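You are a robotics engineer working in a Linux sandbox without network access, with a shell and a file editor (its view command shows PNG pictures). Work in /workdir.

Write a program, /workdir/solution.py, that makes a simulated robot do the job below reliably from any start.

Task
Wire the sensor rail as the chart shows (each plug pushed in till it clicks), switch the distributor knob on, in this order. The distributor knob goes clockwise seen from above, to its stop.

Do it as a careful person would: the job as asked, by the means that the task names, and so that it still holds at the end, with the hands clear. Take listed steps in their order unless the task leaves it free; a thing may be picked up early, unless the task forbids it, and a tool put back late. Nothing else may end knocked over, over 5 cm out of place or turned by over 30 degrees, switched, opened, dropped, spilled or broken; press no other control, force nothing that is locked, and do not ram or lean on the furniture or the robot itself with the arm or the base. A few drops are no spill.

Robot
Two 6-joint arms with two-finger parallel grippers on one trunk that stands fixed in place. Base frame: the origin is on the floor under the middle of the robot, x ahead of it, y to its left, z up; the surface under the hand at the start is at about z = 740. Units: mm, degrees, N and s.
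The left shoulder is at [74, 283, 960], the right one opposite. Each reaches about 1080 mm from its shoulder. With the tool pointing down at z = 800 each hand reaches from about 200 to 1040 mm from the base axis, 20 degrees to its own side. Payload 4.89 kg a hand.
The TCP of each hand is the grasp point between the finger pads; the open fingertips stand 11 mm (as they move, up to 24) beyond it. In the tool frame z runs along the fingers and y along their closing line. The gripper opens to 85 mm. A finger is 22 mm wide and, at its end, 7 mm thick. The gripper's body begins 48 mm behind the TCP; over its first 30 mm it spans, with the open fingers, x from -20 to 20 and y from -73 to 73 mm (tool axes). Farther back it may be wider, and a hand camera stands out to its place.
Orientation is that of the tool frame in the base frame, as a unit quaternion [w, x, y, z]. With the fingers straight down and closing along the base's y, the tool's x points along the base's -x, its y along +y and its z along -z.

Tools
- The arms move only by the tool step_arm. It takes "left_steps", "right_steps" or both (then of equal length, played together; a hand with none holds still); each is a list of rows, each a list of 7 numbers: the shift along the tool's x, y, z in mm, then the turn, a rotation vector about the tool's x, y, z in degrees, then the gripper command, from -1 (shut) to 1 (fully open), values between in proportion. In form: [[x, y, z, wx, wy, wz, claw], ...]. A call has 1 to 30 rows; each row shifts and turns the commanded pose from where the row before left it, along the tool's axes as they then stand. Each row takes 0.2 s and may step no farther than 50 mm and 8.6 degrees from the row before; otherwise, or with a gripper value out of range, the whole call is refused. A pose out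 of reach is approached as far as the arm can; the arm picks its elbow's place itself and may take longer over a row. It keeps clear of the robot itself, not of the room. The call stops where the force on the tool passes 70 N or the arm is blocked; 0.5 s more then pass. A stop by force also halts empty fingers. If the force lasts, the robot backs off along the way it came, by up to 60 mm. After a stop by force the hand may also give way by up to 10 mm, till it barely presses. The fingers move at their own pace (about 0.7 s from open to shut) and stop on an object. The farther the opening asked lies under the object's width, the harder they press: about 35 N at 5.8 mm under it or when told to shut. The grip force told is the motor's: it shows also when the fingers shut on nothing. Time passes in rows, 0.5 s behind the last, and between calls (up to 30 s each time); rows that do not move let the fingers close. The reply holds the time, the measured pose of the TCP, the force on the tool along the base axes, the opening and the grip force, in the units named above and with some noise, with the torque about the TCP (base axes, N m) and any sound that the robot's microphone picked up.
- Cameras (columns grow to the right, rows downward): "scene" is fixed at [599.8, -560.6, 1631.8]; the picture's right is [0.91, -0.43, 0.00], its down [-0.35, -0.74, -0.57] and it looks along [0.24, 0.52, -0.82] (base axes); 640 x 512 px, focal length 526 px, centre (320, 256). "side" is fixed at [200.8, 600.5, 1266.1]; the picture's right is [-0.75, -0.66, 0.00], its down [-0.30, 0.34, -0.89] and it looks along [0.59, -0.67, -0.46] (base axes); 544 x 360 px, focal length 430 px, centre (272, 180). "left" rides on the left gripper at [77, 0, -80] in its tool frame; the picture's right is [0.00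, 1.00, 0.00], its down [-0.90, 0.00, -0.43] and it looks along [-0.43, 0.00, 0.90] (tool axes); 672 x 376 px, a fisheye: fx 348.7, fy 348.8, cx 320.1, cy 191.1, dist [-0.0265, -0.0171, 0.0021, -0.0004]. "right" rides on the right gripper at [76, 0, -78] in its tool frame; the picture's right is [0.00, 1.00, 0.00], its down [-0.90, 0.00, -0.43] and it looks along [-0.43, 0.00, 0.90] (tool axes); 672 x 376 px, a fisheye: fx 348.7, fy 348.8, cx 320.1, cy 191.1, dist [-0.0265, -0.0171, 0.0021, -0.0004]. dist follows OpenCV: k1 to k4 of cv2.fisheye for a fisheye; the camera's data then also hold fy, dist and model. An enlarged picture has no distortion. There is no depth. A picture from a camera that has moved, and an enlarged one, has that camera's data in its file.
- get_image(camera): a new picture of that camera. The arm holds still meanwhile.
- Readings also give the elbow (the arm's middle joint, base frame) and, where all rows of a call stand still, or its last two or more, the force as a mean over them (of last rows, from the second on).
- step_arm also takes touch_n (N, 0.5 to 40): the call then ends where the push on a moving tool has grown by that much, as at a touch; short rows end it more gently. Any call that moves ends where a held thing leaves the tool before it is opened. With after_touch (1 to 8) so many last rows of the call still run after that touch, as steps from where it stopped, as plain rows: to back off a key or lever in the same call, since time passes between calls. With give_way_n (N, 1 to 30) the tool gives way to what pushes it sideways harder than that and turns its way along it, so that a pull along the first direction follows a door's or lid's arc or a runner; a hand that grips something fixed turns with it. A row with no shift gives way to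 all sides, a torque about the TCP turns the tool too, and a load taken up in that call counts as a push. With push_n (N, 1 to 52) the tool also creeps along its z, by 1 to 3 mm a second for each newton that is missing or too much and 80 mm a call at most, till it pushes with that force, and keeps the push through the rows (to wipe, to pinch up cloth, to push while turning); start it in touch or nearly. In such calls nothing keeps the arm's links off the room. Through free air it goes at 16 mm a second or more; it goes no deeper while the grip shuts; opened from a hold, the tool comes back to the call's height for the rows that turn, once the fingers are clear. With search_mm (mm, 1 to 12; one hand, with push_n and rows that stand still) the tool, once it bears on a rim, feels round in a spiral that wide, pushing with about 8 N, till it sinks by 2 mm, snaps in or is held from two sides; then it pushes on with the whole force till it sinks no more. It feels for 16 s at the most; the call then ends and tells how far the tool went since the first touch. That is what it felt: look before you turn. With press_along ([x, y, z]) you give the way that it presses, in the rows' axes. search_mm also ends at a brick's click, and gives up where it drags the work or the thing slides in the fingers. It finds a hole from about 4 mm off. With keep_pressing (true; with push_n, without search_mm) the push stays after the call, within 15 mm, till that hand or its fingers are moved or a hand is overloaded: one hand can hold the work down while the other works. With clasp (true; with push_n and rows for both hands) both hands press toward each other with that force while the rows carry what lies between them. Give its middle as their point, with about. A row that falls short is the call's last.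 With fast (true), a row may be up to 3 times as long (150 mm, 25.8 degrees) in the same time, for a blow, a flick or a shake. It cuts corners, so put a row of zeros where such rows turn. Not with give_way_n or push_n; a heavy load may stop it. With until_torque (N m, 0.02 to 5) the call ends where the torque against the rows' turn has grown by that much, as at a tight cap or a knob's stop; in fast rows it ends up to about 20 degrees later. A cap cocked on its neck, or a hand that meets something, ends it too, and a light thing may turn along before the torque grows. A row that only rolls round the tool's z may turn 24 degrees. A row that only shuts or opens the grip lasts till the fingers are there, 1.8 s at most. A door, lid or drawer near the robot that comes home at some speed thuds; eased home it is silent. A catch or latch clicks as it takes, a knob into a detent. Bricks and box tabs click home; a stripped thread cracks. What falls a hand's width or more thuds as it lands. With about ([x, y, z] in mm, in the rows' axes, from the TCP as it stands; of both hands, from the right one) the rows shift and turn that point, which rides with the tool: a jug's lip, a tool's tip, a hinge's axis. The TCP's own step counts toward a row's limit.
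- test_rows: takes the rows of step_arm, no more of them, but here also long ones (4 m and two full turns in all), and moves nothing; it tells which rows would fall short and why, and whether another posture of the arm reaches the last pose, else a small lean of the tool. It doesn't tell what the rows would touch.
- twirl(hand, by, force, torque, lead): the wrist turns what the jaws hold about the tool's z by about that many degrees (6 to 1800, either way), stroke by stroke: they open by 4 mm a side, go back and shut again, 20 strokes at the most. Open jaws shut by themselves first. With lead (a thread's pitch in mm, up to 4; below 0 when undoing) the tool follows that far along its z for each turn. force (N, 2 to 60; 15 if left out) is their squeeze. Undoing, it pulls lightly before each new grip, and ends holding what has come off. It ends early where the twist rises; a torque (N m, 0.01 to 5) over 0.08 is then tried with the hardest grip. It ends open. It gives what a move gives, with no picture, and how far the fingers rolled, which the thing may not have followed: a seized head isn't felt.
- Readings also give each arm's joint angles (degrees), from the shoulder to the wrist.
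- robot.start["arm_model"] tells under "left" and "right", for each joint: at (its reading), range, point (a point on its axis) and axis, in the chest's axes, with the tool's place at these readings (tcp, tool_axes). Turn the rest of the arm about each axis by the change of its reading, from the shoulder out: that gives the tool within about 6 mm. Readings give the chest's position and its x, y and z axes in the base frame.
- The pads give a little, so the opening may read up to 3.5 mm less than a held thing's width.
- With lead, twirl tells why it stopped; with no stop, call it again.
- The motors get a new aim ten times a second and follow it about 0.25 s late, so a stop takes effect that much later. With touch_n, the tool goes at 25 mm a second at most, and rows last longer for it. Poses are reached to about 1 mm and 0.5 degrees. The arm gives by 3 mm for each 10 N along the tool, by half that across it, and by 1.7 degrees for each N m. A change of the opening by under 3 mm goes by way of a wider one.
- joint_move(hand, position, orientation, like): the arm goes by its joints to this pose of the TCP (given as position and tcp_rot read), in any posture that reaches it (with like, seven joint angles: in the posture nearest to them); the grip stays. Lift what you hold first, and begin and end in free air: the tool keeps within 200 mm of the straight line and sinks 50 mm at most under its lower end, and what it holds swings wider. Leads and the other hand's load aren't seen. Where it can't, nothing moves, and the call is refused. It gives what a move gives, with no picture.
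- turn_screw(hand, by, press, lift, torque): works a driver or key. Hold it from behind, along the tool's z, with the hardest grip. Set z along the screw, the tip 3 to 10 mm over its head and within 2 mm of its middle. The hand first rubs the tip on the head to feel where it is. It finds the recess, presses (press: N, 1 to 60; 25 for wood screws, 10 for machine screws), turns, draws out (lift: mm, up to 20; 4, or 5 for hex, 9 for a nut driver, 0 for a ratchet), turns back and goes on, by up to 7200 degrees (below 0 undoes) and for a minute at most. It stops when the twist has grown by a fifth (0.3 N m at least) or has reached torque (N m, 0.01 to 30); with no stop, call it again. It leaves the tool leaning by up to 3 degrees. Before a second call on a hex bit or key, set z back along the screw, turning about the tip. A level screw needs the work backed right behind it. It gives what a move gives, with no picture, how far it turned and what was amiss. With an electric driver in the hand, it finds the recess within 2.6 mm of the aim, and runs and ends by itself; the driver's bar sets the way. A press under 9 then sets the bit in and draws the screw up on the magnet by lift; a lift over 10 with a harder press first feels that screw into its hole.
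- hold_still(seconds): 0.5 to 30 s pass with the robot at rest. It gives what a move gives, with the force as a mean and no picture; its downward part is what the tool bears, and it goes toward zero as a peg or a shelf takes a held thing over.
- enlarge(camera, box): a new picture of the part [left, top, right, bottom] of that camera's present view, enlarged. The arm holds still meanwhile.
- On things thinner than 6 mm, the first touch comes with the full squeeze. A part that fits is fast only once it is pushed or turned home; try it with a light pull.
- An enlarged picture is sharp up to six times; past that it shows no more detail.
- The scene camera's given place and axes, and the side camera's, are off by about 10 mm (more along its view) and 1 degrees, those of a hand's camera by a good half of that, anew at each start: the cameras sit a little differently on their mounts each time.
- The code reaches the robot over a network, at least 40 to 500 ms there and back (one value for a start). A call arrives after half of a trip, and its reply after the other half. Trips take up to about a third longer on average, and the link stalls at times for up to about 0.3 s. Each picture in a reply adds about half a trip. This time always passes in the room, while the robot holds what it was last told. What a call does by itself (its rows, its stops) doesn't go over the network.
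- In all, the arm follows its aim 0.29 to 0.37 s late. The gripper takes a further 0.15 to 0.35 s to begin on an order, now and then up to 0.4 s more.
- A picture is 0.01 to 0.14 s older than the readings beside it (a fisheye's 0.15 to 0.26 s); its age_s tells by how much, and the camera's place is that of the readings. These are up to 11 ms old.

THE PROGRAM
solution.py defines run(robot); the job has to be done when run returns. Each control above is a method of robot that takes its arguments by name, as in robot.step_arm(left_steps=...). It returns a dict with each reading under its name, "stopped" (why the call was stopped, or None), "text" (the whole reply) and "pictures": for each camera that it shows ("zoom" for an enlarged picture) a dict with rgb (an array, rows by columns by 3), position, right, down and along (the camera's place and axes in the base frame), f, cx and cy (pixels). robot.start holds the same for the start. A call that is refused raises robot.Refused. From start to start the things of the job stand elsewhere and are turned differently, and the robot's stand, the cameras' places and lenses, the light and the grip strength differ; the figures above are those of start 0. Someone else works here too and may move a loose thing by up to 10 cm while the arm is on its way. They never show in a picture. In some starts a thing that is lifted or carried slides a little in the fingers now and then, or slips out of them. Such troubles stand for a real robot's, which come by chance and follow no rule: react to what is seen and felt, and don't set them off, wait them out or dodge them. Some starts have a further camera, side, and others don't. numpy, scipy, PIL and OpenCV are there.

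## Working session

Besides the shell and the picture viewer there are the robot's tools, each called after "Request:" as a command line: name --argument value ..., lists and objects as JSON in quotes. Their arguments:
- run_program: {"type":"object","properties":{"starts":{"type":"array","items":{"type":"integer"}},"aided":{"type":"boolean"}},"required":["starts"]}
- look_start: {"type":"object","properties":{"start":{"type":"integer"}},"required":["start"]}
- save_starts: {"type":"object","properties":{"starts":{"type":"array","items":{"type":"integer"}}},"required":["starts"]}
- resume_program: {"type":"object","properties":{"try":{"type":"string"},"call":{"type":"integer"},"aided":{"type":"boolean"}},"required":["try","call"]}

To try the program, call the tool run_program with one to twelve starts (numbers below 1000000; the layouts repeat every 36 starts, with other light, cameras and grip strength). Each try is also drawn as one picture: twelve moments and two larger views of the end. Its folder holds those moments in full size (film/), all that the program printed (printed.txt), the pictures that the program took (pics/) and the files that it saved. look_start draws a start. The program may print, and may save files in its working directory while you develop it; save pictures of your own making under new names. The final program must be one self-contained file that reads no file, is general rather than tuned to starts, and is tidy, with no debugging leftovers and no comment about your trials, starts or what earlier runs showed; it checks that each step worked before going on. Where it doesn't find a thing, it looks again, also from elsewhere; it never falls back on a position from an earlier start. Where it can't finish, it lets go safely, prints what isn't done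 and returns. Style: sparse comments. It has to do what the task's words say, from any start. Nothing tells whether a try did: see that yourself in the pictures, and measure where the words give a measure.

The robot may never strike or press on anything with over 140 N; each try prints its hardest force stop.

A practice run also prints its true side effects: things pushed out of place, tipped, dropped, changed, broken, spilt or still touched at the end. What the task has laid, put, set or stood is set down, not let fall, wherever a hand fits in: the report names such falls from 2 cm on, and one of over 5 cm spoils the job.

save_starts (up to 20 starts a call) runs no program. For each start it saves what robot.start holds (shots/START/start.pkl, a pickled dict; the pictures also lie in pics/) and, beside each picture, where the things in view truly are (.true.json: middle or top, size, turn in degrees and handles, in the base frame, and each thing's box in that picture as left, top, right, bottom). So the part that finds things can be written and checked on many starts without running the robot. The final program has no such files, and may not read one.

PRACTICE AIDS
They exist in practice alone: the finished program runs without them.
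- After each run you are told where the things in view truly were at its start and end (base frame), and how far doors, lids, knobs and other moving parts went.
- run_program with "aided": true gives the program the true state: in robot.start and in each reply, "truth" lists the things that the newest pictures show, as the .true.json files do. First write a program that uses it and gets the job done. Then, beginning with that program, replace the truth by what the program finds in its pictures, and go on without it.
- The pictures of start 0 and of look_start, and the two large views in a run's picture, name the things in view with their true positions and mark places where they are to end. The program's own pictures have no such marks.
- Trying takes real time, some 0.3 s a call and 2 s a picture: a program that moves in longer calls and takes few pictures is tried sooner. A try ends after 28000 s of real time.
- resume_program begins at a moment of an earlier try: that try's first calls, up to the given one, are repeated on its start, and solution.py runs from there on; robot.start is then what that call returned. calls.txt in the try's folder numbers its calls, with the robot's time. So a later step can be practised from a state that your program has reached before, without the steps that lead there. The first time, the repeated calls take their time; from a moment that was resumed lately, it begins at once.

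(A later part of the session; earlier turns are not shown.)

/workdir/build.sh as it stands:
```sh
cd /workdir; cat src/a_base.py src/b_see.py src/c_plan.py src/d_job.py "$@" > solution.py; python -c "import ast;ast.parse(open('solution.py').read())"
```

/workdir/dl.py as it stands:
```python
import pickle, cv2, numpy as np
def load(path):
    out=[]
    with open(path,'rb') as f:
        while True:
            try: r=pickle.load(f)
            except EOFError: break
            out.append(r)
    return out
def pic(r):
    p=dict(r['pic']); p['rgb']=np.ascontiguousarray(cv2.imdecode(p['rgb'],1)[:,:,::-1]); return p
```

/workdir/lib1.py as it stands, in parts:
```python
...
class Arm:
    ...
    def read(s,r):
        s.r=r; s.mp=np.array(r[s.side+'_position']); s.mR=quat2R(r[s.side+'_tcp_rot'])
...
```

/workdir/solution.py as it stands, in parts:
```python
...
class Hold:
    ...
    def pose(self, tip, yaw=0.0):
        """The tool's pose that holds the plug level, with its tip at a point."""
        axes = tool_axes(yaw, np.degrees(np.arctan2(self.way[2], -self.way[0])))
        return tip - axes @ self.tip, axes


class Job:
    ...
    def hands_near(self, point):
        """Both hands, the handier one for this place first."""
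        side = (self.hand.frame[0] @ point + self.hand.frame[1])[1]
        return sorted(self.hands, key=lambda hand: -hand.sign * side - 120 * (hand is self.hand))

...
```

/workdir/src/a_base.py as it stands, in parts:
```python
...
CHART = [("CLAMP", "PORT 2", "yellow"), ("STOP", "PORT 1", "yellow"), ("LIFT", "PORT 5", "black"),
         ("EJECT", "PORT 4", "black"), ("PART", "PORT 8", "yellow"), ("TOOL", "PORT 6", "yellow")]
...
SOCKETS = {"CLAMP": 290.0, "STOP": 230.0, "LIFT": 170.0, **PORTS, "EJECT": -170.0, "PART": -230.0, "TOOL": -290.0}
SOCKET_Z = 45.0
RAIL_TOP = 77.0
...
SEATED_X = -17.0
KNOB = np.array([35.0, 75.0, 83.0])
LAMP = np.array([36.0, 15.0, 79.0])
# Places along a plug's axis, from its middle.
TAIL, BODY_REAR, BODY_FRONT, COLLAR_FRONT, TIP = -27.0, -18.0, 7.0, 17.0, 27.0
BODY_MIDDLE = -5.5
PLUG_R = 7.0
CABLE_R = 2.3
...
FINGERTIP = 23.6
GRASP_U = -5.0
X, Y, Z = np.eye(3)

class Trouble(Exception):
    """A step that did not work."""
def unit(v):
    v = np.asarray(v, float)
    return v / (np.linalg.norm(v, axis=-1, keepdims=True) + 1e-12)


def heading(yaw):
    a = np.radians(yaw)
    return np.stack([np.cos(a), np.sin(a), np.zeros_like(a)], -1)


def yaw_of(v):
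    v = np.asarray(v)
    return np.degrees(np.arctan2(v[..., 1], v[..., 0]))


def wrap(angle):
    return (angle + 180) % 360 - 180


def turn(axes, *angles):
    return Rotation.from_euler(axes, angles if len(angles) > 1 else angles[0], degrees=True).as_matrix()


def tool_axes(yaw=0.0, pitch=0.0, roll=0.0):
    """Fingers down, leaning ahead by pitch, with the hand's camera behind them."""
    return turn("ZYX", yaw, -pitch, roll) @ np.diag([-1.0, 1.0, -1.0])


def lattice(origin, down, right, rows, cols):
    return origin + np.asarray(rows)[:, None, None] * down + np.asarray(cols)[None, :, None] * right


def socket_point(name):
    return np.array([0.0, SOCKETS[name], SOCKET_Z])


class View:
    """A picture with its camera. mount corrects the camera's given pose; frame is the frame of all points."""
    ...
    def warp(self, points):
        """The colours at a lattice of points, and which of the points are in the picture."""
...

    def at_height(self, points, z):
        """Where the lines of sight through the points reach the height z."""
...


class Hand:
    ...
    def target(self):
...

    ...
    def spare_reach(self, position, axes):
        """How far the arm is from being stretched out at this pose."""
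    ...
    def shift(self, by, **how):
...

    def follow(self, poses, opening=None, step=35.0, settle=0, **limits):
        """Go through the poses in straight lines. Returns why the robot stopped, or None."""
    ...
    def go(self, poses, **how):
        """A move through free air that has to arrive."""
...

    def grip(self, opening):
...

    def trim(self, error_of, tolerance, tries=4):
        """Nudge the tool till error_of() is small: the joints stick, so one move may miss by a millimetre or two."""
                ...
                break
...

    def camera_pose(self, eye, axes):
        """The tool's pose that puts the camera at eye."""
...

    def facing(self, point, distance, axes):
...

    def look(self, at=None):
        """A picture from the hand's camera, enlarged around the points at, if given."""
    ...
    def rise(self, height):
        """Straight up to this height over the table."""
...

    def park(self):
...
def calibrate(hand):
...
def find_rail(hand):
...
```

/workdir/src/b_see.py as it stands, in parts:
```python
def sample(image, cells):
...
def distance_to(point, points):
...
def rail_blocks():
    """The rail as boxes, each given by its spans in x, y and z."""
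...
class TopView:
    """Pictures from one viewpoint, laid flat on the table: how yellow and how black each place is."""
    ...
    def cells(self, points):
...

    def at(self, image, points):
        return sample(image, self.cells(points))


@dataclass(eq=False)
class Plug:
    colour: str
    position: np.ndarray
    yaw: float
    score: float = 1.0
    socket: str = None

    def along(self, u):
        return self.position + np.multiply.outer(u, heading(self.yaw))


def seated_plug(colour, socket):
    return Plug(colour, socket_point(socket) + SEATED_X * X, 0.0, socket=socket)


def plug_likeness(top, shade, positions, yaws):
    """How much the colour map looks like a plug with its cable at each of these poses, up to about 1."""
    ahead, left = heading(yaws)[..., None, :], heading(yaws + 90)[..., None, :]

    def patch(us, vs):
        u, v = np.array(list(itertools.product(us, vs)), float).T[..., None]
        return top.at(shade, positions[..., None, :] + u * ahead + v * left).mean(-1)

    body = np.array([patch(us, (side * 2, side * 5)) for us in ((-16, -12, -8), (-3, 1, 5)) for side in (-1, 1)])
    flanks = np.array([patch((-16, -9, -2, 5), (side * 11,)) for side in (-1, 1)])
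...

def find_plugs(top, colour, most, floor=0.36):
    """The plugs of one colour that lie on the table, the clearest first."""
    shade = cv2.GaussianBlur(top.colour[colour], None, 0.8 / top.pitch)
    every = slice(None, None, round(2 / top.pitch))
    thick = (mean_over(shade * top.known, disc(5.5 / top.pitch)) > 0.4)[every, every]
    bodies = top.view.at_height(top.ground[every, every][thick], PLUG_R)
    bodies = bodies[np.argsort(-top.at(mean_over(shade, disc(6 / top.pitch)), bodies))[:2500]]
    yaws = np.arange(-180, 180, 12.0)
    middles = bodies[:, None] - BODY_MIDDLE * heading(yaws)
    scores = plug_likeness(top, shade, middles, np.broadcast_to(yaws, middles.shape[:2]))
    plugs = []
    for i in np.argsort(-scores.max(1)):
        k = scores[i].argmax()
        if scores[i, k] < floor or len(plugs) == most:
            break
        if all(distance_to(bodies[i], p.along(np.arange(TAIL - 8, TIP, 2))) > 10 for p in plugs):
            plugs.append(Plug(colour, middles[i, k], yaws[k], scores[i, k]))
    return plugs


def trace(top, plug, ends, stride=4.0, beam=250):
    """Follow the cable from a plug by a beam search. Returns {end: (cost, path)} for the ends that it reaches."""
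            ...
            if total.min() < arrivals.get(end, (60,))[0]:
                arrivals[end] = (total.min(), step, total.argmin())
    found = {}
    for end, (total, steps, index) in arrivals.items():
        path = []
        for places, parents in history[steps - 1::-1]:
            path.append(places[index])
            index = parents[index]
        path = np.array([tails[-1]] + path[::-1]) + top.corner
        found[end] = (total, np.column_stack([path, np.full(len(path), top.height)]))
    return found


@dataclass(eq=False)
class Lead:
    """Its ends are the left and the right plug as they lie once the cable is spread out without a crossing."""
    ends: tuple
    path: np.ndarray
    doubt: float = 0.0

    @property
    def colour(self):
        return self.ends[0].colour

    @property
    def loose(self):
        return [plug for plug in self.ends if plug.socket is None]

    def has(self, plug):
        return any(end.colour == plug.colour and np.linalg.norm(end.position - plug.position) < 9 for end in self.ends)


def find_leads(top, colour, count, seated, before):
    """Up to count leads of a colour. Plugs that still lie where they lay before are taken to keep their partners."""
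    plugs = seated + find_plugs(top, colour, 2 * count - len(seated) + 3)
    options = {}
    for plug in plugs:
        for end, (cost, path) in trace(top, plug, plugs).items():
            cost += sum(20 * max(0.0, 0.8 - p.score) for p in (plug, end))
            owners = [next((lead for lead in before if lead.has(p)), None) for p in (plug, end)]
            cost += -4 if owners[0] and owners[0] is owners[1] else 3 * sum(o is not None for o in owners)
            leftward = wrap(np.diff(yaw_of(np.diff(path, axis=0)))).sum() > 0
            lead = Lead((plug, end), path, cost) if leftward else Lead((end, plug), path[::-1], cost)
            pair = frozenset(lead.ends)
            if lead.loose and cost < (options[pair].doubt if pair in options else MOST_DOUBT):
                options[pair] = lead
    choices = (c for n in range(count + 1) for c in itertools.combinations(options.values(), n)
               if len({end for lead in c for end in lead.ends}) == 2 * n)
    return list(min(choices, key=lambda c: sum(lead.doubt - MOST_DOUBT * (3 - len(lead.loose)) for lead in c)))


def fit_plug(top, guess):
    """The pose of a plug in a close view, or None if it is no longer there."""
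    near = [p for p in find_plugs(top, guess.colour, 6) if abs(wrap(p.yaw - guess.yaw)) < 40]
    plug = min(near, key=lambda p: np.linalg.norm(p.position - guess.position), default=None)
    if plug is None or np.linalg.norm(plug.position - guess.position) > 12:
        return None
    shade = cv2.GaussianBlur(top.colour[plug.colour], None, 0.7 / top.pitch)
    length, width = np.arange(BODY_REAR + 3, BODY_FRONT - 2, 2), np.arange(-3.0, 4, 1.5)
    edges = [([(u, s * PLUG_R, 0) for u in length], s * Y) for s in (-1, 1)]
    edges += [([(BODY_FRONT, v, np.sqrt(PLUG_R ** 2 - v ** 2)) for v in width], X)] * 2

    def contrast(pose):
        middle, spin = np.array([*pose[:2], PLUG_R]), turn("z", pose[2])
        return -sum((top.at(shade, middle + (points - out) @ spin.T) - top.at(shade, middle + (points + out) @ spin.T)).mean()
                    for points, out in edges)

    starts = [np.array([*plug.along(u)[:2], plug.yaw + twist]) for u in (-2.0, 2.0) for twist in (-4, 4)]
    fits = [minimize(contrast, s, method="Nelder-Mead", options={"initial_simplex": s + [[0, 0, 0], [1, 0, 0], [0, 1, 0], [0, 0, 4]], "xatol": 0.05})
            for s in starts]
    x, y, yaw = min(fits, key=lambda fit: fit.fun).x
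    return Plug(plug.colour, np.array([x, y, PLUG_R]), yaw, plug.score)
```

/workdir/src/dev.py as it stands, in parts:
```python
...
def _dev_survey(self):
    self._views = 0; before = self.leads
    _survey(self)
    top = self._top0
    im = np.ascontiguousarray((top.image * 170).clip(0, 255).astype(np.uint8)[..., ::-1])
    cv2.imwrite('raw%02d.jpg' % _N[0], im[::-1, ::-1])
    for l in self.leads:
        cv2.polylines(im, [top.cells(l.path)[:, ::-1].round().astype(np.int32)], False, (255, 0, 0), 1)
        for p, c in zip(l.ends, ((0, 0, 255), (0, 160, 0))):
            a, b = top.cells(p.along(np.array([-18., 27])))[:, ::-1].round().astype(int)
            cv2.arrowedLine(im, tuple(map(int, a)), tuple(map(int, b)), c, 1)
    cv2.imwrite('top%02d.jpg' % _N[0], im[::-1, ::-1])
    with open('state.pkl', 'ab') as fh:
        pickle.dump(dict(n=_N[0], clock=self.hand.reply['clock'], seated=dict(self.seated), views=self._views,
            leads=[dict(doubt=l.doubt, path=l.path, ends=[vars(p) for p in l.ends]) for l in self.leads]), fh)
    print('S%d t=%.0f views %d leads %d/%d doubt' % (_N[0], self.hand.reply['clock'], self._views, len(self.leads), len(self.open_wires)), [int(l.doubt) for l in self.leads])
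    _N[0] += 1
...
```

View /workdir/v/a.png

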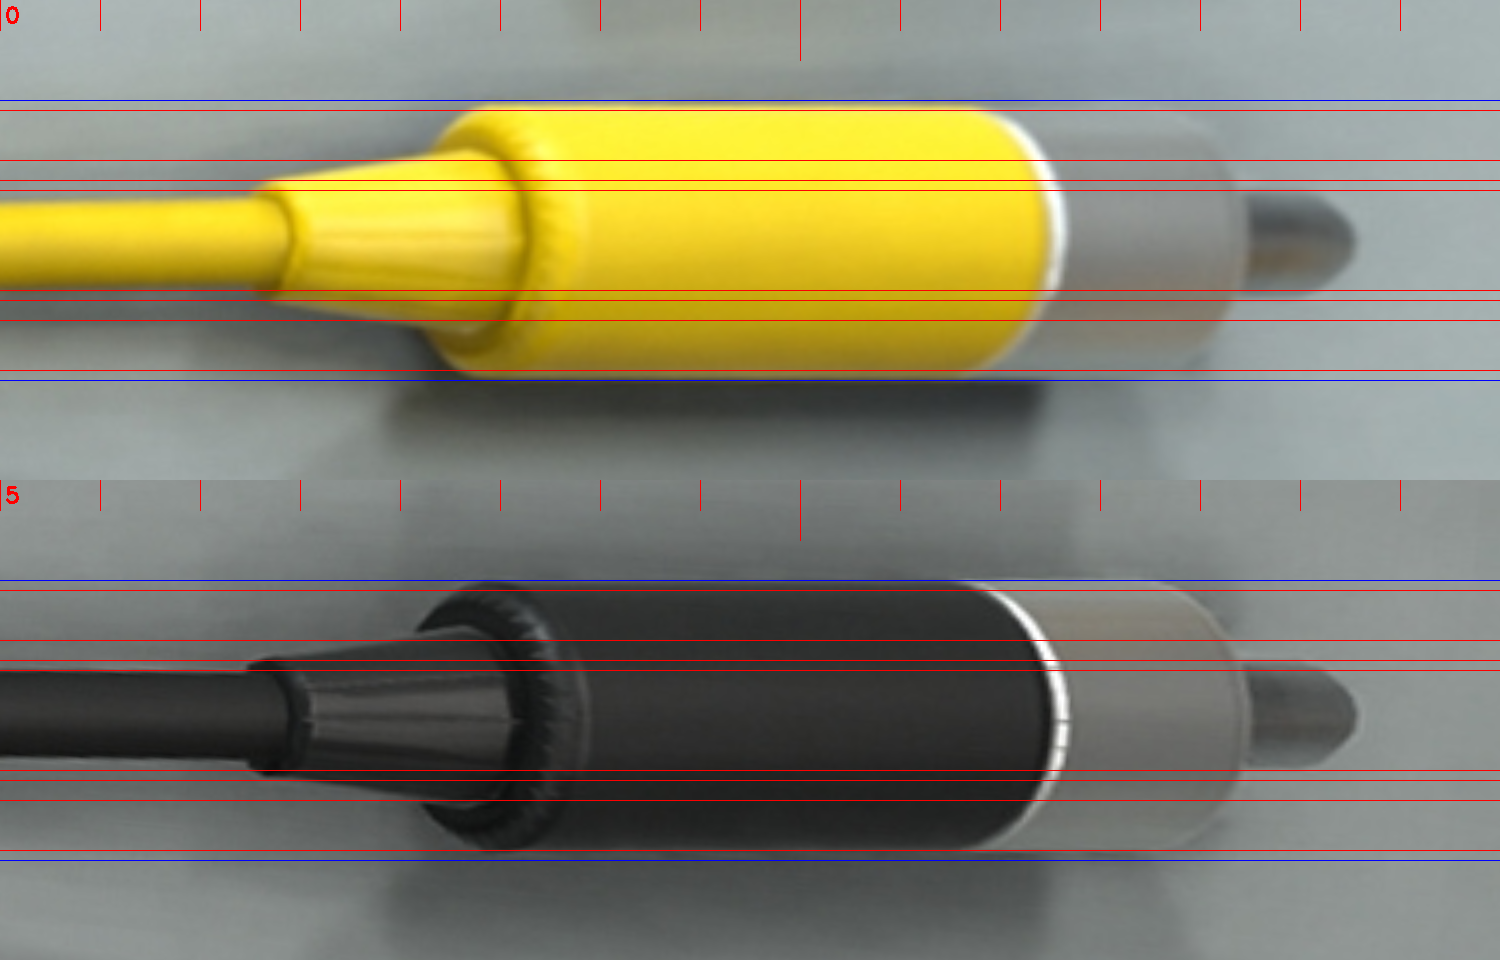

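```bash
cd /workdir; python - <<'E'
s=open('src/a_base.py').read()
s=s.replace("TAIL, BODY_REAR, BODY_FRONT, COLLAR_FRONT, TIP = -27.0, -18.0, 7.0, 17.0, 27.0\nBODY_MIDDLE = -5.5","TAIL, BODY_REAR, BODY_MIDDLE, BODY_FRONT, TIP = -27.0, -17.0, -5.0, 7.0, 27.0")
s=s.replace("GRASP_U = -5.0\n","OPENING = 22.0\n")
open('src/a_base.py','w').write(s)

s=open('src/b_see.py').read()
s=s.replace('''    def at(self, image, points):
        return sample(image, self.cells(points))
''','''    def at(self, image, points):
        return sample(image, self.cells(points))

    def hide(self, plug):
        line = self.cells(plug.along(np.array([TAIL + 3, TIP])))[:, ::-1].round().astype(np.int32)
        for image in (self.known, *self.colour.values()):
            cv2.polylines(image, [line], False, 0, round(16 / self.pitch))
''')
s=s.replace('''    socket: str = None

    def along(self, u):
        return self.position + np.multiply.outer(u, heading(self.yaw))
''','''    socket: str = None
    dip: float = 0.0

    @property
    def axes(self):
        return turn("ZY", self.yaw, self.dip)

    def along(self, u):
        way = heading(self.yaw) * np.cos(np.radians(self.dip)) - Z * np.sin(np.radians(self.dip))
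        return self.position + np.multiply.outer(u, way)
''')
s=s.replace('''    return Plug(colour, socket_point(socket) + SEATED_X * X, 0.0, socket=socket)
''','''    return Plug(colour, socket_point(socket) + SEATED_X * X, 0.0, socket=socket)


def still_seated(top, plug):
    """Whether the rear of a plug shows where it was pushed in."""
    shown = []
    for across in (-2, 0, 2):
        points = plug.along(np.arange(TAIL - 6, BODY_REAR, 1.5)) + across * Y
        known = top.at(top.known, points)
        shown.append(1 - (known * (1 - top.at(top.colour[plug.colour], points))).sum() / (known.sum() + 1))
    return max(shown) > 0.45
''')
s=s.replace("def seated_plug","@cache\ndef seated_plug")
s=s.replace('''        path = np.array([tails[-1]] + path[::-1]) + top.corner
        found[end] = (total, np.column_stack([path, np.full(len(path), top.height)]))
''','''        path = np.array([tails[-1]] + path[::-1]) + top.corner
        run = stride * np.arange(len(path))
        drop = [SOCKET_Z, 42, 20 if plug.socket and end.socket else CABLE_R]
        heights = [np.interp(s, [0, 30, 190], drop) if p.socket else CABLE_R + 0 * s for p, s in ((plug, run), (end, run[::-1]))]
        found[end] = (total, top.view.at_height(np.column_stack([path, np.full(len(path), top.height)]), np.maximum(*heights)))
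''')
s=s.replace('''    """Its ends are the left and the right plug as they lie once the cable is spread out without a crossing."""''','''    """Its ends are the left and the right plug as seen from the cable's middle; path runs from left to right."""''')
s=s.replace('''    def has(self, plug):''','''    def path_from(self, plug):
        return self.path if plug is self.ends[0] else self.path[::-1]

    def has(self, plug):''')
s=s.replace('''            leftward = wrap(np.diff(yaw_of(np.diff(path, axis=0)))).sum() > 0
''','''            middle = path[len(path) // 2]
            leftward = np.cross(end.position - middle, plug.position - middle)[2] > 0
''')
s=s[:s.index("def fit_plug")]+'''def close_view(view, point):
    return TopView([view], (point[0] - 65, point[0] + 65), (point[1] - 65, point[1] + 65), 0.25, PLUG_R)


def find_again(top, guess):
    """The plug nearest to where one was seen before, or None if none is near."""
    near = [p for p in find_plugs(top, guess.colour, 6, 0.25) if abs(wrap(p.yaw - guess.yaw)) < 40
            and np.linalg.norm(p.position - guess.position) < 22]
    return max(near, key=lambda p: p.score - np.linalg.norm(p.position - guess.position) / 50, default=None)


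def outline_contrast(top, shade, plug, blur):
    """How sharply the colour ends along the outline of a plug."""
    us = np.array([-25.0, -23, -21, -19.5, *np.linspace(-14, 6, 9)])
    radii = np.interp(us, [-26.5, -17, -16], [2.8, 4.6, 6.8])[:, None]
    way, sight = plug.axes[:, 0], unit(top.view.eye - plug.position)
    side = unit(np.cross(sight, way))
    arc = np.radians(np.arange(-50, 51, 20))[:, None]
    rim = plug.along(BODY_FRONT + 0.4) + 6.8 * (np.cos(arc) * np.cross(way, side) + np.sin(arc) * side)
    points = np.concatenate([plug.along(us) + radii * side, plug.along(us) - radii * side, rim])
    outward = np.repeat([side, -side, way], [len(us), len(us), len(arc)], axis=0)
    inner, outer = top.at(shade, np.array([points - blur * outward, points + blur * outward]))
    return (inner - outer).mean()


def fit_plug(tops, guess):
    """A plug's pose from close views. It may lie aslant or on a cable; guess is its pose as if it lay flat in the first."""
    def flat(v):
        return replace(guess, position=np.array([v[0], v[1], PLUG_R]), yaw=v[2] * 3)

    def raised(v):
        plug = flat(v)
        ends = tops[0].view.at_height(plug.along(np.array([BODY_REAR, BODY_FRONT])), PLUG_R + 2 * v[3] + np.array([v[4], -v[4]]))
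        way = unit(ends[1] - ends[0])
        return replace(plug, position=ends[1] - BODY_FRONT * way, yaw=float(yaw_of(way)), dip=-np.degrees(np.arcsin(way[2])))

    def fit(model, starts, views, blurs):
        for blur in blurs:
            shades = [cv2.GaussianBlur(top.colour[guess.colour], None, 0.7 * blur / top.pitch) for top in views]
            cost = lambda v: -np.mean([outline_contrast(top, shade, model(v), blur) for top, shade in zip(views, shades)])
            start = np.array(min(starts, key=cost))
            simplex = start + blur * np.eye(len(start) + 1, len(start), -1)
            best = minimize(cost, start, method="Nelder-Mead", options={"initial_simplex": simplex, "xatol": 0.03, "fatol": 1e-3})
            starts = [best.x]
        return best.x, -best.fun

    starts = [[*guess.along(u)[:2], guess.yaw / 3 + twist] for u in (-3.0, 0.0, 3.0) for twist in (-2, 0, 2)]
    first, _ = fit(flat, starts, tops[:1], (1.5, 0.6))
    level, level_score = fit(flat, [first], tops, (0.6,))
    starts = [[*first, lift, slant] for lift in np.arange(0, 18, 1.0) for slant in np.arange(-4, 9, 1.0)]
    free, free_score = fit(raised, starts, tops, (1.5, 0.6))
    if level_score > 0.9 * free_score:
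        return replace(flat(level), score=level_score)
    return replace(raised(free), score=free_score)


def find_cable(top, colour, point, yaw):
    """The place and direction of a cable near where it was seen before, or None."""
    shifts, yaws = np.meshgrid(np.arange(-12, 12.1, 0.5), yaw + np.arange(-21, 22, 3.0))
    middles = point + shifts[..., None] * heading(np.array(yaw + 90))
    lines = middles[..., None, :] + np.arange(-18, 19, 3)[:, None] * heading(yaws)[..., None, :]
    shade = lambda across: top.at(top.colour[colour], lines + across * heading(yaws + 90)[..., None, :]).mean(-1)
    score = (shade(-1.3) + shade(1.3) - shade(-4) - shade(4)) / 2 - np.abs(shifts) / 80
    best = np.unravel_index(score.argmax(), score.shape)
    return (middles[best], yaws[best]) if score[best] > 0.3 else None


def clutter_beside(top, colours, point, yaw, inner, outer):
    """The area of these colours where the fingers would come down on either side of a point."""
    across = np.arange(inner, outer, 0.5)
    zone = lattice(point, heading(np.array(yaw)), heading(np.array(yaw + 90)), np.arange(-13, 13, 0.5), [*across, *-across])
    return sum((top.at(top.colour[colour], zone) > 0.75).sum() for colour in colours) / 4
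'''
s=s.replace('''def find_plugs(top, colour, most, floor=0.36):''','''def find_plugs(top, colour, most, floor=0.36):''')
open('src/b_see.py','w').write(s)
E
cat > src/c_plan.py <<'E'


def grasp_pose(point, yaw, pitch):
    """The tool's pose with its fingertips on either side of the point: on the table, unless the point is raised."""
    axes = tool_axes(yaw, pitch)
    height = FINGERTIP * np.cos(np.radians(pitch)) + 11 * abs(np.sin(np.radians(pitch))) + max(0.0, point[2] - PLUG_R - 2)
    return point + axes[:, 2] * (height - point[2]) / axes[2, 2], axes


def gripper_gap(pose, points, opening=OPENING):
    """How far the nearest of the points is outside the gripper's outline, which takes in the room between the fingers."""
    x, y, z = ((points - pose[0]) @ pose[1]).T
    back = FINGERTIP - z
    half = opening / 2
    wide = np.interp(back, [6, 9, 38, 50, 95], [half + 6.5, half + 13.5, half + 13.5, half + 31, 68])
    deep = np.interp(back, [36, 40, 58, 62, 106, 110], [11, 14, 14, 20, 20, 56])
    return np.maximum(np.maximum(np.abs(y) - wide, np.abs(x) - deep), -back - 8).min(initial=99.0)


@cache
def rail_points():
    points = [np.stack(np.meshgrid(*(np.linspace(a, b, int(b - a) // 7 + 2) for a, b in spans)), -1).reshape(-1, 3)
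              for spans in rail_blocks() + [((20, 50), (60, 90), (RAIL_TOP, 98))]]
    return np.concatenate(points)


@cache
def loop_points(wire):
    """Where the cable of a finished wire is expected to run."""
    a, b = (SOCKETS[name] for name in wire_sockets(wire))
    half, tail = (a - b) / 2, SEATED_X + TAIL
    apex = tail - 28 - np.sqrt(136 ** 2 - (half - 28) ** 2)
    corners = np.array([(tail, half, SOCKET_Z), (tail - 28, 0.93 * half, 42), (apex + 22, 32, 22), (apex + 6, 18, 15), (apex, 0, 15)])
    leg = np.concatenate([np.linspace(p, q, 12) for p, q in itertools.pairwise(corners)])
    return np.concatenate([leg, leg[::-1] * [1, -1, 1]]) + (a + b) / 2 * Y


def wire_sockets(wire):
    return sorted(wire[:2], key=lambda name: -SOCKETS[name])


def plug_points(plug):
    return plug.along(np.arange(BODY_REAR, TIP - 5, 4))


def crowding(pose, plugs=(), cables=(), opening=OPENING):
    """How much plugs and cables are in the way of a grasp: 0 not at all, 0.6 just touching, up to 1.3."""
    gaps = [gripper_gap(pose, plug_points(plug), opening) - PLUG_R for plug in plugs]
    gaps += [gripper_gap(pose, cable, opening) - CABLE_R for cable in cables]
    return float(np.clip(0.6 - min(gaps, default=99) / 15, 0, 1.3))


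@cache
def usual_grasp(plug):
    return grasp_pose(plug.along(BODY_MIDDLE), plug.yaw, 15)


@cache
def crowded_by(plug, lead):
    return crowding(usual_grasp(plug), lead.ends, [lead.path])


@cache
def hindrance(plug, wire):
    """What a finished wire costs a loose plug: it may be in the fingers' way, or enclose the plug."""
    loop = loop_points(wire)
    area = np.float32([*loop[:, :2], (0, loop[-1, 1]), (0, loop[0, 1])])
    enclosed = np.clip(0.5 + cv2.pointPolygonTest(area, plug.position[:2], True) / 40, 0, 1)
    return max(crowding(usual_grasp(plug), [seated_plug(wire[2], name) for name in wire[:2]], [loop]), 0.8 * enclosed)


def swung(colour, socket, yaw):
    """The loose plug of a lead whose other plug is in the socket, with its half of the cable turned by yaw."""
    bend = np.array([-203, SOCKETS[socket] + np.clip(yaw, -40, 40), PLUG_R])
    return Plug(colour, bend + 190 * heading(np.array(yaw)), yaw)


@cache
def trailing(plug, socket):
    """Where a plug is expected once the other plug of its lead is in the socket: the stiff cable takes it along."""
    aside = plug.position[1] - SOCKETS[socket]
    yaw = yaw_of([plug.position[0] + 203, aside - np.clip(0.3 * aside, -60, 60)])
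    return swung(plug.colour, socket, float(np.clip(yaw, -85, 85)))


def relaid(lead, places):
    """The lead as it would lie with its plugs, where a place is given for them, moved to that y."""
    x = np.clip(np.mean([end.position[0] for end in lead.ends]), -160, -90)
    ends = tuple(end if y is None else Plug(end.colour, np.array([x, y, PLUG_R]), 0.0) for end, y in zip(lead.ends, places))
    tails = np.array([end.along(TAIL) for end in ends])
    bend = tails.mean(0) - 160 * X
    corners = [tails[0], bend + 28 * Y, bend - 28 * Y, tails[1]]
    return Lead(ends, np.concatenate([np.linspace(p, q, 30) for p, q in itertools.pairwise(corners)]))


class Planner:
    """Chooses which lead serves which wire, in what order, and which leads must be moved out of the way first."""

    def __init__(self, leads, wires, can_bring):
        self.leads, self.wires = frozenset(leads), frozenset(wires)
        self.can_bring = cache(can_bring)
        self.best = cache(self._best)

    def step_cost(self, lead, k, wire, leads, wires):
        """Laying a wire from its end k while these leads are still loose and these wires still open."""
        first, second = lead.ends[k], lead.ends[1 - k]
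        socket = wire_sockets(wire)[k]
        later = trailing(second, socket)
        apart = (SOCKETS[socket] - second.position[1]) * (1 - 2 * k)
        cost = np.linalg.norm(first.position - socket_point(socket)) / 800 + np.clip((60 - apart) / 50, 0, 2)
        cost += 3 * (not self.can_bring(first, socket)) + crowding(usual_grasp(first), [second])
        for done in CHART:
            if done not in wires:
                cost += hindrance(first, done) + max(hindrance(second, done), hindrance(later, done))
        return cost + sum(crowded_by(first, other) + 0.4 * crowded_by(later, other) for other in leads if other is not lead)

    def _best(self, leads, wires):
        options = []
        for lead, wire, k in itertools.product(leads, wires, (0, 1)):
            if lead.colour == wire[2]:
                rest, steps = self.best(leads - {lead}, wires - {wire})
                options.append((self.step_cost(lead, k, wire, leads, wires) + rest, [(lead, k, wire)] + steps))
        return min(options, key=lambda option: option[0], default=(0.0, []))

    def order(self):
        return self.best(self.leads, self.wires)[1]

    def lead_cost(self, steps, index, lead):
        """What the lead of one step costs the whole order if it lies like this."""
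        leads, wires = {s[0] for s in steps[index + 1:]}, self.wires - {s[2] for s in steps[:index]}
        own = min(self.step_cost(lead, k, steps[index][2], leads, wires) for k in (0, 1))
        return own + sum(crowded_by(other.ends[k], lead) + 0.4 * crowded_by(trailing(other.ends[1 - k], wire_sockets(wire)[k]), lead)
                         for other, k, wire in steps[:index])

    def shifts(self, steps, index):
        """Ways to move the lead of a step by putting its plugs down elsewhere: (gain, plug to move first, its spot)."""
        lead = steps[index][0]
        now = self.lead_cost(steps, index, lead)
        left, right = (end.position[1] for end in lead.ends)
        for y in np.arange(-480, 481, 15.0):
            choices = [(y, None)] * (45 < y - right < 130) + [(None, y)] * (45 < left - y < 130) + [(y + 27, y - 27)]
            for places in choices:
                new = relaid(lead, places)
                moved = [k for k in ((0, 1) if y > (left + right) / 2 else (1, 0)) if places[k] is not None]
                cost = self.lead_cost(steps, index, new)
                for k in moved:
                    cost += 0.2 + np.linalg.norm(new.ends[k].position - lead.ends[k].position) / 800
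                    cost += sum(0.6 * crowded_by(new.ends[k], other) + 0.6 * crowded_by(lead.ends[k], other) for other in self.leads - {lead})
                    cost += sum(hindrance(new.ends[k], done) for done in CHART if done not in self.wires)
                yield now - cost, lead.ends[moved[0]], new.ends[moved[0]]

    def clearing_move(self, steps):
        """The best move to make before the first step, as (plug, spot), or None if none is worth its while."""
        wire = steps[0][2]
        concerned = [i for i, (lead, _, _) in enumerate(steps) if i == 0 or max(hindrance(end, wire) for end in lead.ends) > 0.25]
        options = [shift for i in concerned for shift in self.shifts(steps, i) if shift[0] > (0.5 if i == 0 else 0.05)]
        return max(options, key=lambda shift: shift[0])[1:] if options else None
E
cat > src/d_job.py <<'E'


@dataclass
class Hold:
    """A plug in the fingers, or hanging from them by its cable: its tip and its direction in the tool's frame."""
    tip: np.ndarray
    way: np.ndarray
    least_opening: float

    def pose(self, tip, yaw=0.0):
        """The tool's pose that holds the plug level, with its tip at a point."""
        axes = tool_axes(yaw, np.degrees(np.arctan2(self.way[2], -self.way[0])))
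        return tip - axes @ self.tip, axes


class Job:
    def __init__(self, robot):
        self.robot = robot
        self.hands = [Hand(robot, "left"), Hand(robot, "right")]
        self.hand = self.hands[1]
        self.seated = {}
        self.leads = []
        self.loops = []
        self.refused = []
        self.shifts_left = 14
        self.switched = False

    def use(self, hand):
        for other in self.hands:
            if other is not hand:
                other.park()
        self.hand = hand
        return hand

    def prepare(self):
        frame = find_rail(self.use(self.hands[1]))
        for hand in self.hands[::-1]:
            hand.frame = frame
            calibrate(self.use(hand))
            frame = hand.frame

    @property
    def open_wires(self):
        return [wire for wire in CHART if not all(name in self.seated for name in wire[:2])]

    def hands_near(self, point):
        """Both hands, the handier one for this place first."""
        side = (self.hand.frame[0] @ point + self.hand.frame[1])[1]
        return sorted(self.hands, key=lambda hand: -hand.sign * side - 200 * (hand is self.hand))

    def view_from(self, eye):
        hand = self.use(self.hands_near(eye)[0])
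        poses = (hand.camera_pose(eye - lower * Z, tool_axes(0, -2)) for lower in range(0, 300, 20))
        pose = next(p for p in poses if hand.spare_reach(*p) > 10)
        hand.go(hand.rise(150) + [pose], opening=18, step=48, settle=1)
        bands = [np.array(band) + eye[1] for band in ((-620, -410, -200), (200, 410, 620), (-210, 0, 210))]
        views = [hand.look(lattice(np.zeros(3), X, Y, [-400, 40], band)) for band in bands if abs(band[1]) < 600]
        return TopView(views, (-420, 110), (-620, 620))

    def survey(self):
        """Check the seated plugs and find the leads that still have a loose plug, from as many viewpoints as it takes."""
        found = []
        for n, eye in enumerate(((-280, 0, 560), (-200, 330, 520), (-200, -330, 520), (-340, 0, 480))):
            top = self.view_from(np.array(eye, float))
            if n == 0:
                for name in [name for name, plug in self.seated.items() if not still_seated(top, plug)]:
                    print(f"The plug in {name} has come out.")
                    del self.seated[name]
            for plug in self.seated.values():
                top.hide(plug)
            wires = self.open_wires
            if n == 0:
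                self.loops = []
                for wire in set(CHART) - set(wires):
                    a, b = (self.seated[name] for name in wire[:2])
                    self.loops.append(Lead((a, b), trace(top, a, [b]).get(b, (0, loop_points(wire)))[1]))
            for colour in sorted({wire[2] for wire in wires}):
                mine = [wire for wire in wires if wire[2] == colour]
                seated = [self.seated[name] for wire in mine for name in wire[:2] if name in self.seated]
                if sum(lead.colour == colour for lead in found) < len(mine):
                    leads = find_leads(top, colour, len(mine), seated, self.leads)
                    found += [lead for lead in leads if not any(known.has(p) for known in found for p in lead.ends)]
            if len(found) >= len(wires):
                break
        self.leads = found

    def lead_of(self, plug):
        return next(lead for lead in self.leads if plug in lead.ends)

    def has_room(self, pose, opening=OPENING):
        """Whether the gripper keeps off the rail and the seated plugs."""
        gaps = [gripper_gap(pose, plug_points(plug), opening) - PLUG_R for plug in self.seated.values()]
        return min(gaps + [gripper_gap(pose, rail_points(), opening) if pose[0][0] > -90 else 99]) > 3

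    def choose_hand(self, point, yaw, goal, goal_yaw=0.0, pitches=(15, 20, 25, 10)):
        """A hand and a pitch with which the fingers can grasp at one point and go to another, or None."""
        for pitch in pitches:
            start, end = grasp_pose(point, yaw, pitch), grasp_pose(goal, goal_yaw, pitch)
            if abs(yaw) < 135 and self.has_room(start):
                for hand in self.hands_near((point + goal) / 2):
                    if min(hand.spare_reach(p + rise * Z, axes) for p, axes in (start, end) for rise in (0, 90)) > 12:
                        return hand, pitch
        return None

    def hand_for(self, plug, goal):
        if any(np.linalg.norm(plug.position - place) < 6 for place in self.refused):
            return None
        return self.choose_hand(plug.along(BODY_MIDDLE), plug.yaw, goal.along(BODY_MIDDLE), goal.yaw)

    def crowded(self, pose, plug, opening=OPENING):
        """How much all but this plug and its own half of the cable is in the way of a grasp."""
        own = self.lead_of(plug)
        others = [lead for lead in self.leads + self.loops if lead is not own]
        plugs = [end for lead in others + [own] for end in lead.ends if end is not plug]
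        return crowding(pose, plugs, [lead.path for lead in others] + [own.path_from(plug)[55:]], opening)

    def hover(self, hand, point, yaw, pitch, aside=0.0):
        """A close picture of a point along the line on which the fingers would approach it, or from beside that."""
        eye = point - 215 * tool_axes(yaw, pitch)[:, 2] + aside * heading(np.array(yaw + 90))
        poses = (hand.camera_pose(eye, tool_axes(yaw, lean)) for lean in range(int(pitch) - 8, int(pitch) + 8, 2))
        pose = next((p for p in poses if hand.spare_reach(*p) > 8), None)
        if pose is None:
            raise Trouble("the place is out of the camera's reach")
        self.use(hand).go(hand.rise(135) + [pose], opening=OPENING, step=48, settle=2)
        return close_view(hand.look(lattice(point, X, Y, [-48, 48], [-48, 48])), point)

    def check_clear(self, top, plug, point, yaw, inner, outer):
        """Shadows can pass for a black cable, so black counts only where one is known to be near."""
        own = self.lead_of(plug)
        paths = [own.path_from(plug)[55:] if lead is own else lead.path for lead in self.leads + self.loops if lead.colour == "black"]
        near = any(distance_to(point[:2], path[:, :2]) < 40 for path in paths)
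        if clutter_beside(top, ["yellow"] + ["black"] * near, point, yaw, inner, outer) > 18:
            raise Trouble("a cable lies in the fingers' way")

    def close_on(self, hand, point, yaw, pitch, opening, widths):
        """Come down along the fingers, and shut them on a thing whose width is to be within widths."""
        position, axes = grasp_pose(point, yaw, pitch)
        back = -axes[:, 2]
        hand.go([(position + 100 * back, axes), (position + 62 * back, axes)], opening=opening)
        hand.trim(lambda: position + 62 * back - hand.position, 1.2, 2)
        stopped = hand.shift(-56 * back, step=5, touch_n=10)
        if not stopped:
            hand.shift(position - (3 if point[2] < PLUG_R + 2 else 0) * back - hand.position, step=1, touch_n=4)
        if hand.position[2] > position[2] + 3.2:
            raise Trouble("the fingers met something on their way down")
        hand.grip(0)
        if not widths[0] < hand.opening < widths[1]:
            raise Trouble(f"the fingers closed to {hand.opening:.1f} mm")

    def take_plug(self, hand, guess, pitch):
        point = guess.along(BODY_MIDDLE)
        top = self.hover(hand, point, guess.yaw, pitch)
        seen = find_again(top, guess)
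        if seen is None:
            raise Trouble("the plug is not where it was")
        self.check_clear(top, guess, seen.along(BODY_MIDDLE), seen.yaw, 9.5, OPENING / 2 + 8)
        toward = np.sign((hand.frame[0].T @ (hand.shoulder - hand.frame[1]) - point) @ heading(np.array(guess.yaw + 90)))
        plug = fit_plug([top, self.hover(hand, point, guess.yaw, pitch, 85 * toward)], seen)
        print("  fit", plug.position.round(1), round(plug.yaw), round(plug.dip), round(plug.score, 2))
        self.close_on(hand, plug.along(BODY_MIDDLE), plug.yaw, np.clip(pitch - plug.dip, 5, 30), OPENING, (11.5, 15.2))
        tip, way = hand.axes.T @ (plug.along(TIP) - hand.position), hand.axes.T @ plug.axes[:, 0]
        return Hold(tip * [1, 0, 1], unit(way * [1, 0, 1]), 11.0)

    def take_cable(self, hand, plug, point, yaw, length):
        """Grip the cable at a point this far behind the plug's tail."""
        top = self.hover(hand, point, yaw, 4)
        seen = find_cable(top, plug.colour, point, yaw)
        if seen is None:
            raise Trouble("the cable is not where it was")
        self.check_clear(top, plug, *seen, 4.5, 16)
        self.close_on(hand, *seen, 4, 16, (2, 6))
        way = hand.axes.T @ heading(np.array(seen[1]))
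        tip = hand.axes.T @ (seen[0] * [1, 1, 0] + PLUG_R * Z - hand.position) + (length + TIP - TAIL) * way
        return Hold(tip * [1, 0, 1], unit(way * [1, 0, 1]), 2.0)

    def carry(self, hand, hold, tip, yaw=0.0, height=80.0):
        """Over everything else to a place above the tip's goal, slowly enough to feel a cable going taut."""
        above, axes = hold.pose(tip * [1, 1, 0] + height * Z, yaw)
        lifted = hand.target + hand.axes[:, 2] * min(above[2] - hand.target[2], height) / hand.axes[2, 2]
        stopped = hand.follow([(lifted, None), (above, axes)], step=20, touch_n=7)
        if hand.opening < hold.least_opening:
            raise Trouble("the lead slipped out of the fingers")
        if stopped or np.linalg.norm(hand.position - above) > 8:
            raise Trouble("the lead caught on something")

    def push_in(self, hand, hold, socket):
        """Returns whether the plug clicked in."""
        mouth = socket_point(socket)
        self.carry(hand, hold, mouth - 14 * X)
        if hand.follow([hold.pose(mouth - 14 * X)], step=5, touch_n=8) or hand.opening < hold.least_opening:
            return False
        self.inspect(hand, hold)
        hand.trim(lambda: (mouth - hand.point(hold.tip)) * [0, 1, 1], 0.7)
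        hand.heard = ""
        hand.shift(8 * X, step=4, touch_n=8) or hand.shift(24 * X, step=1, touch_n=17)
        print("  insert", socket, (hand.point(hold.tip) - mouth).round(1), hand.heard)
        if "snap" not in hand.heard and hand.opening > hold.least_opening:
            hand.follow([], settle=3, push_n=20, search_mm=6, press_along=list(hand.axes.T @ X))
            hand.aim = hand.measured
            print("  search", socket, (hand.point(hold.tip) - mouth).round(1), hand.heard, hand.reply["stopped"])
        if "snap" in hand.heard:
            return True
        hand.shift((mouth - 16 * X - hand.point(hold.tip)) * X, step=4)
        return False

    def inspect(self, hand, hold):
        hand.look([hand.point(hold.tip + u * hold.way + v * Y) for u in (-62, 8) for v in (-20, 20)])

    def let_go(self, hand):
        """Open just enough, as a neighbouring plug may be close, and draw back along the fingers."""
        hand.move(hand.position, opening=max(18.0, hand.opening if hand.claw > -1 else 0))
        hand.follow([(hand.target - 70 * hand.axes[:, 2], None)], step=15)

    def put_down(self, hand, hold, spot):
        self.carry(hand, hold, spot.along(TIP), spot.yaw)
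        if not hand.follow([hold.pose(spot.along(TIP) + 8 * Z, spot.yaw)], step=5, touch_n=7):
            hand.shift(-10 * Z, step=1, touch_n=4)
        self.let_go(hand)

    def note_move(self, plug, to):
        self.leads = [replace(lead, ends=tuple(to if end is plug else end for end in lead.ends)) for lead in self.leads]

    def free_spots(self, plug):
        """Places for a plug, each with what speaks against it."""
        lead = self.lead_of(plug)
        k = lead.ends.index(plug)
        other = lead.ends[1 - k]
        if other.socket:
            spots = [swung(plug.colour, other.socket, float(yaw)) for yaw in range(-110, 111, 5) if abs(yaw) > 20]
            side = np.sign(SOCKETS[partner_of(other.socket)] - SOCKETS[other.socket])
            costs = [1.0 * (spot.yaw * side < 0) for spot in spots]
        else:
            places = itertools.product((-100, -140, -180), other.position[1] + (1 - 2 * k) * np.arange(45, 200, 15))
            spots = [Plug(plug.colour, np.array([x, y, PLUG_R]), 0.0) for x, y in places]
            costs = [0.0] * len(spots)
        for spot, cost in zip(spots, costs):
            cost += np.linalg.norm(spot.position - plug.position) / 600 + 2 * self.crowded(usual_grasp(spot), plug)
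            yield spot, cost + sum(hindrance(spot, wire) for wire in CHART if wire not in self.open_wires)

    def drag(self, plug, spots):
        """Bring a plug that cannot be grasped to one of the spots by its cable."""
        path = self.lead_of(plug).path_from(plug)
        options = []
        for i in range(7, 46, 2):
            point, yaw = path[i] * [1, 1, 0] + CABLE_R * Z, float(yaw_of(path[i - 3] - path[i + 3]))
            crowd = self.crowded(grasp_pose(point, yaw, 4), plug, 16)
            if crowd < 0.9 and all(np.linalg.norm(point - place) > 14 for place in self.refused):
                for spot, cost in spots:
                    goal = spot.along(TAIL - 4 * i)
                    cost += 2 * crowd + i / 40 + crowding(grasp_pose(goal, spot.yaw, 4), [], [lead.path for lead in self.loops], 16)
                    options.append((cost + max(0, -290 - goal[0]) / 40, 4 * i, point, yaw, spot, goal))
        for _, length, point, yaw, spot, goal in sorted(options, key=lambda option: option[0]):
            choice = self.choose_hand(point, yaw, goal, spot.yaw, [4])
            if choice:
                break
        else:
            self.refused = []
            raise Trouble("neither the plug nor its cable can be grasped")
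        print("  drag at", length, "to", spot.position.round(), round(spot.yaw))
        hand = choice[0]
        self.refused.append(point)
        hold = self.take_cable(hand, plug, point, yaw, length)
        self.refused = []
        hand.shift(-hand.axes @ hold.way * np.clip(plug.along(TIP)[0] + 60, 10, 70) + 8 * Z, step=10, touch_n=5)
        self.put_down(hand, hold, spot)
        self.note_move(plug, spot)

    def bring(self, plug, goal):
        """Bring a plug to its goal, which is a socket or a spot on the table, or else to where it can be grasped."""
        print("bring", plug.colour, plug.position.round(), round(plug.yaw), "->", goal.socket or goal.position.round())
        choice = self.hand_for(plug, goal) if self.crowded(usual_grasp(plug), plug) < 1.0 else None
        if choice is None:
            spots = list(self.free_spots(plug)) if goal.socket else [(goal, 0.0)]
            near = [(cost, spot) for spot, cost in spots if goal.socket and self.hand_for(spot, goal) and self.hand_for(plug, spot)]
            if near and self.crowded(usual_grasp(plug), plug) < 1.0:
                return self.bring(plug, min(near, key=lambda option: option[0])[1])
            return self.drag(plug, spots)
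        hand, pitch = choice
        self.refused.append(plug.position)
        hold = self.take_plug(hand, plug, pitch)
        self.refused = []
        if goal.socket and self.push_in(hand, hold, goal.socket):
            self.seated[goal.socket] = goal
            self.let_go(hand)
        else:
            if goal.socket:
                print(f"The plug did not click into {goal.socket}; it is put down to be taken afresh.")
                spots = [(cost, spot) for spot, cost in self.free_spots(plug) if hand.spare_reach(*hold.pose(spot.along(TIP), spot.yaw)) > 10]
                goal = min(spots, key=lambda option: option[0], default=(0, plug))[1]
            self.put_down(hand, hold, goal)
        self.note_move(plug, goal)

    def recover(self):
        """After a step that went wrong: set down what is held, and get clear."""
        hand = self.hand
        if hand.claw == -1 and hand.opening > 2 and hand.position[2] > 35:
            if hand.position[0] > -75:
                hand.shift((-75 - hand.position[0]) * X, step=10, touch_n=6)
            hand.shift((24 - hand.position[2]) * Z, step=4, touch_n=5)
        self.let_go(hand)

    def next_step(self):
        for lead in self.leads:
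            if len(lead.loose) == 1:
                socket = next(end.socket for end in lead.ends if end.socket)
                return lead.loose[0], seated_plug(lead.colour, partner_of(socket))
        wires = [wire for wire in self.open_wires if not any(name in self.seated for name in wire[:2])]
        planner = Planner(self.leads, wires, lambda plug, socket: self.hand_for(plug, seated_plug(plug.colour, socket)) is not None)
        steps = planner.order()
        if not steps:
            raise Trouble("no lead for the open wires was found")
        print("plan", round(planner.best(planner.leads, planner.wires)[0], 2), [(w[0], int(l.ends[k].position[1]), k) for l, k, w in steps])
        move = planner.clearing_move(steps) if self.shifts_left > 0 else None
        if move:
            self.shifts_left -= 1
            return move
        lead, k, wire = steps[0]
        return lead.ends[k], seated_plug(lead.colour, wire_sockets(wire)[k])

    def wire_up(self):
        troubles = 0
        for _ in range(60):
            try:
                self.survey()
                if not self.open_wires:
                    return
                self.bring(*self.next_step())
                troubles = 0
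            except Trouble as trouble:
                print(f"Trying again: {trouble}.")
                self.recover()
                troubles += 1
                if troubles > 5:
                    break
        raise Trouble("the wiring could not be finished")

    def lamp_light(self, hand):
        """How bright the distributor's lamp is, against the housing around it."""
        pose = next(p for p in (hand.facing(LAMP, 230, tool_axes(0, pitch)) for pitch in range(5, 50, 5)) if hand.spare_reach(*p) > 10)
        hand.go(hand.rise(170) + [pose], opening=60, settle=2)
        view = hand.look(lattice(LAMP, X, Y, [-40, 40], [-30, 90]))
        image, _ = view.warp(lattice(LAMP, X, Y, np.arange(-10, 10.1, 0.5), np.arange(-10, 10.1, 0.5)))
        return np.median(image[16:25, 16:25, 1]) / np.median(image[..., 1])

    def switch_on(self):
        def pose(hand, lean, yaw, lift):
            outward = yaw_of(KNOB - hand.frame[0].T @ (hand.shoulder - hand.frame[1]))
            axes = turn("ZYZ", outward, -lean, yaw - outward) @ tool_axes()
            return KNOB + (3 + lean / 6) * Z - (FINGERTIP + lift) * axes[:, 2], axes

        hand, lean = next((hand, lean) for lean in range(0, 40, 3) for hand in self.hands_near(KNOB)
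                          if hand.spare_reach(*pose(hand, lean, 0, 0)) > 15)
        self.use(hand)
        for _ in range(3):
            light = self.lamp_light(hand)
            hand.go([pose(hand, lean, 45, 60), pose(hand, lean, 45, 25)], opening=34)
            hand.trim(lambda: pose(hand, lean, 45, 25)[0] - hand.position, 1.0)
            hand.follow([pose(hand, lean, 45, 0)], step=3, touch_n=6)
            hand.grip(10)
            hand.heard = ""
            hand.follow([pose(hand, lean, yaw, 0) for yaw in range(42, -73, -3)], until_torque=0.4)
            end = float(yaw_of(-hand.axes[:, 0]))
            print("knob", lean, end, hand.heard, hand.opening, hand.reply["stopped"])
            hand.move(hand.position, hand.axes, opening=30)
            hand.follow([(hand.target - 60 * hand.axes[:, 2], None)], step=15)
            after = self.lamp_light(hand)
            print("lamp", light, after)
            if after > 0.9:
                self.switched = True
                return
        raise Trouble("the lamp did not come on")


def partner_of(socket):
    wire = next(wire for wire in CHART if socket in wire)
    return wire[1 - wire.index(socket)]


def run(robot):
    job = Job(robot)
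    try:
        job.prepare()
        job.wire_up()
        job.switch_on()
    except (Trouble, robot.Refused) as trouble:
        job.recover()
        missing = [f"the lead from {a} to {b}" for a, b, _ in job.open_wires] + ["switching the distributor on"]
        print(f"Giving up: {trouble}. Not done: {', '.join(missing)}.")
    for hand in job.hands:
        hand.park()
E
python - <<'E'
s=open('/workdir/src/dev.py').read()
s=s.replace("seated=dict(self.seated)","seated=list(self.seated)").replace("    for l in self.leads:\n        cv2.polylines","    for l in self.leads + self.loops:\n        cv2.polylines").replace("for l in self.leads]), fh)","for l in self.leads + self.loops]), fh)")
open('/workdir/src/dev.py','w').write(s)
E
./build.sh src/dev.py
cat > off.py <<'E'
from dl import *; from show import *
import time
exec(''.join(open(f'/workdir/src/{n}.py').read() for n in ('a_base','b_see','c_plan','d_job')))
class FakeRobot:
    def __init__(s,n): s.start=pickle.load(open(f'/workdir/shots/{n%36}/start.pkl','rb'))
def view(r): return View(pic(r),r['mount'],r['frame'])
def mkjob(n,frame):
    j=Job(FakeRobot(n))
    for h in j.hands: h.frame=frame
    return j
def states(d):
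    out=[]
    for s in load(d+'/state.pkl'):
        L=[Lead(tuple(seated_plug(e['colour'],e['socket']) if e['socket'] else Plug(**e) for e in l['ends']),l['path'],l['doubt']) for l in s['leads']]
        s['loops']=[l for l in L if not l.loose]; s['leads']=[l for l in L if l.loose]; out.append(s)
    return out
def setstate(j,s):
    j.leads,j.loops=s['leads'],s['loops']
    j.seated={n:seated_plug(next(w[2] for w in CHART if n in w),n) for n in s['seated']}
E
cat > t4.py <<'E'
from off import *
for s in (0,1,18,26):
    L=load(f'runs/008_start{s}/log.pkl')
    top=TopView([view(r) for r in (L[-5],L[-3],L[-4])],(-420,90),(-600,600))
    j=mkjob(s,L[-1]['frame'])
    j.leads=find_leads(top,'yellow',4,[],[])+find_leads(top,'black',2,[],[])
    t=time.time(); a,b=j.next_step(); print(a.position.round(),b.socket or b.position.round(),round(time.time()-t,1))
L=load('runs/009_start0/log.pkl'); R=[r for r in L if r['tag']=='take']
g=Plug('yellow',np.array([-122,134,7.]),0)
t=time.time(); top=close_view(view(R[0]),g.position); p=find_again(top,g); print(p,time.time()-t)
print(clutter_beside(top,['yellow'],p.along(-5.),p.yaw,9.5,19),clutter_beside(top,['black'],p.along(-5.),p.yaw,9.5,19))
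V=[r for r in L if r['tag']=='view_from'][2]
print(fit_plug([top,close_view(view(V),g.position)],p),time.time()-t)
print(find_cable(top,'yellow',p.along(-50.)+[0,5,-4],p.yaw+8),p.along(-50.))
E
python t4.py
```

```text
plan 6.12 [('STOP', 191, 0), ('CLAMP', 309, 1), ('LIFT', -254, 0), ('PART', -99, 1), ('TOOL', -62, 0), ('EJECT', -5, 1)]Traceback (most recent call last):
  File "/workdir/t4.py", line 7, in <module>
    t=time.time(); a,b=j.next_step(); print(a.position.round(),b.socket or b.position.round(),round(time.time()-t,1))
                       ~~~~~~~~~~~^^
  File "<string>", line 1150, in next_step
  File "<string>", line 836, in clearing_move
  File "<string>", line 821, in shifts
TypeError: can't multiply sequence by non-int of type 'numpy.bool'
```

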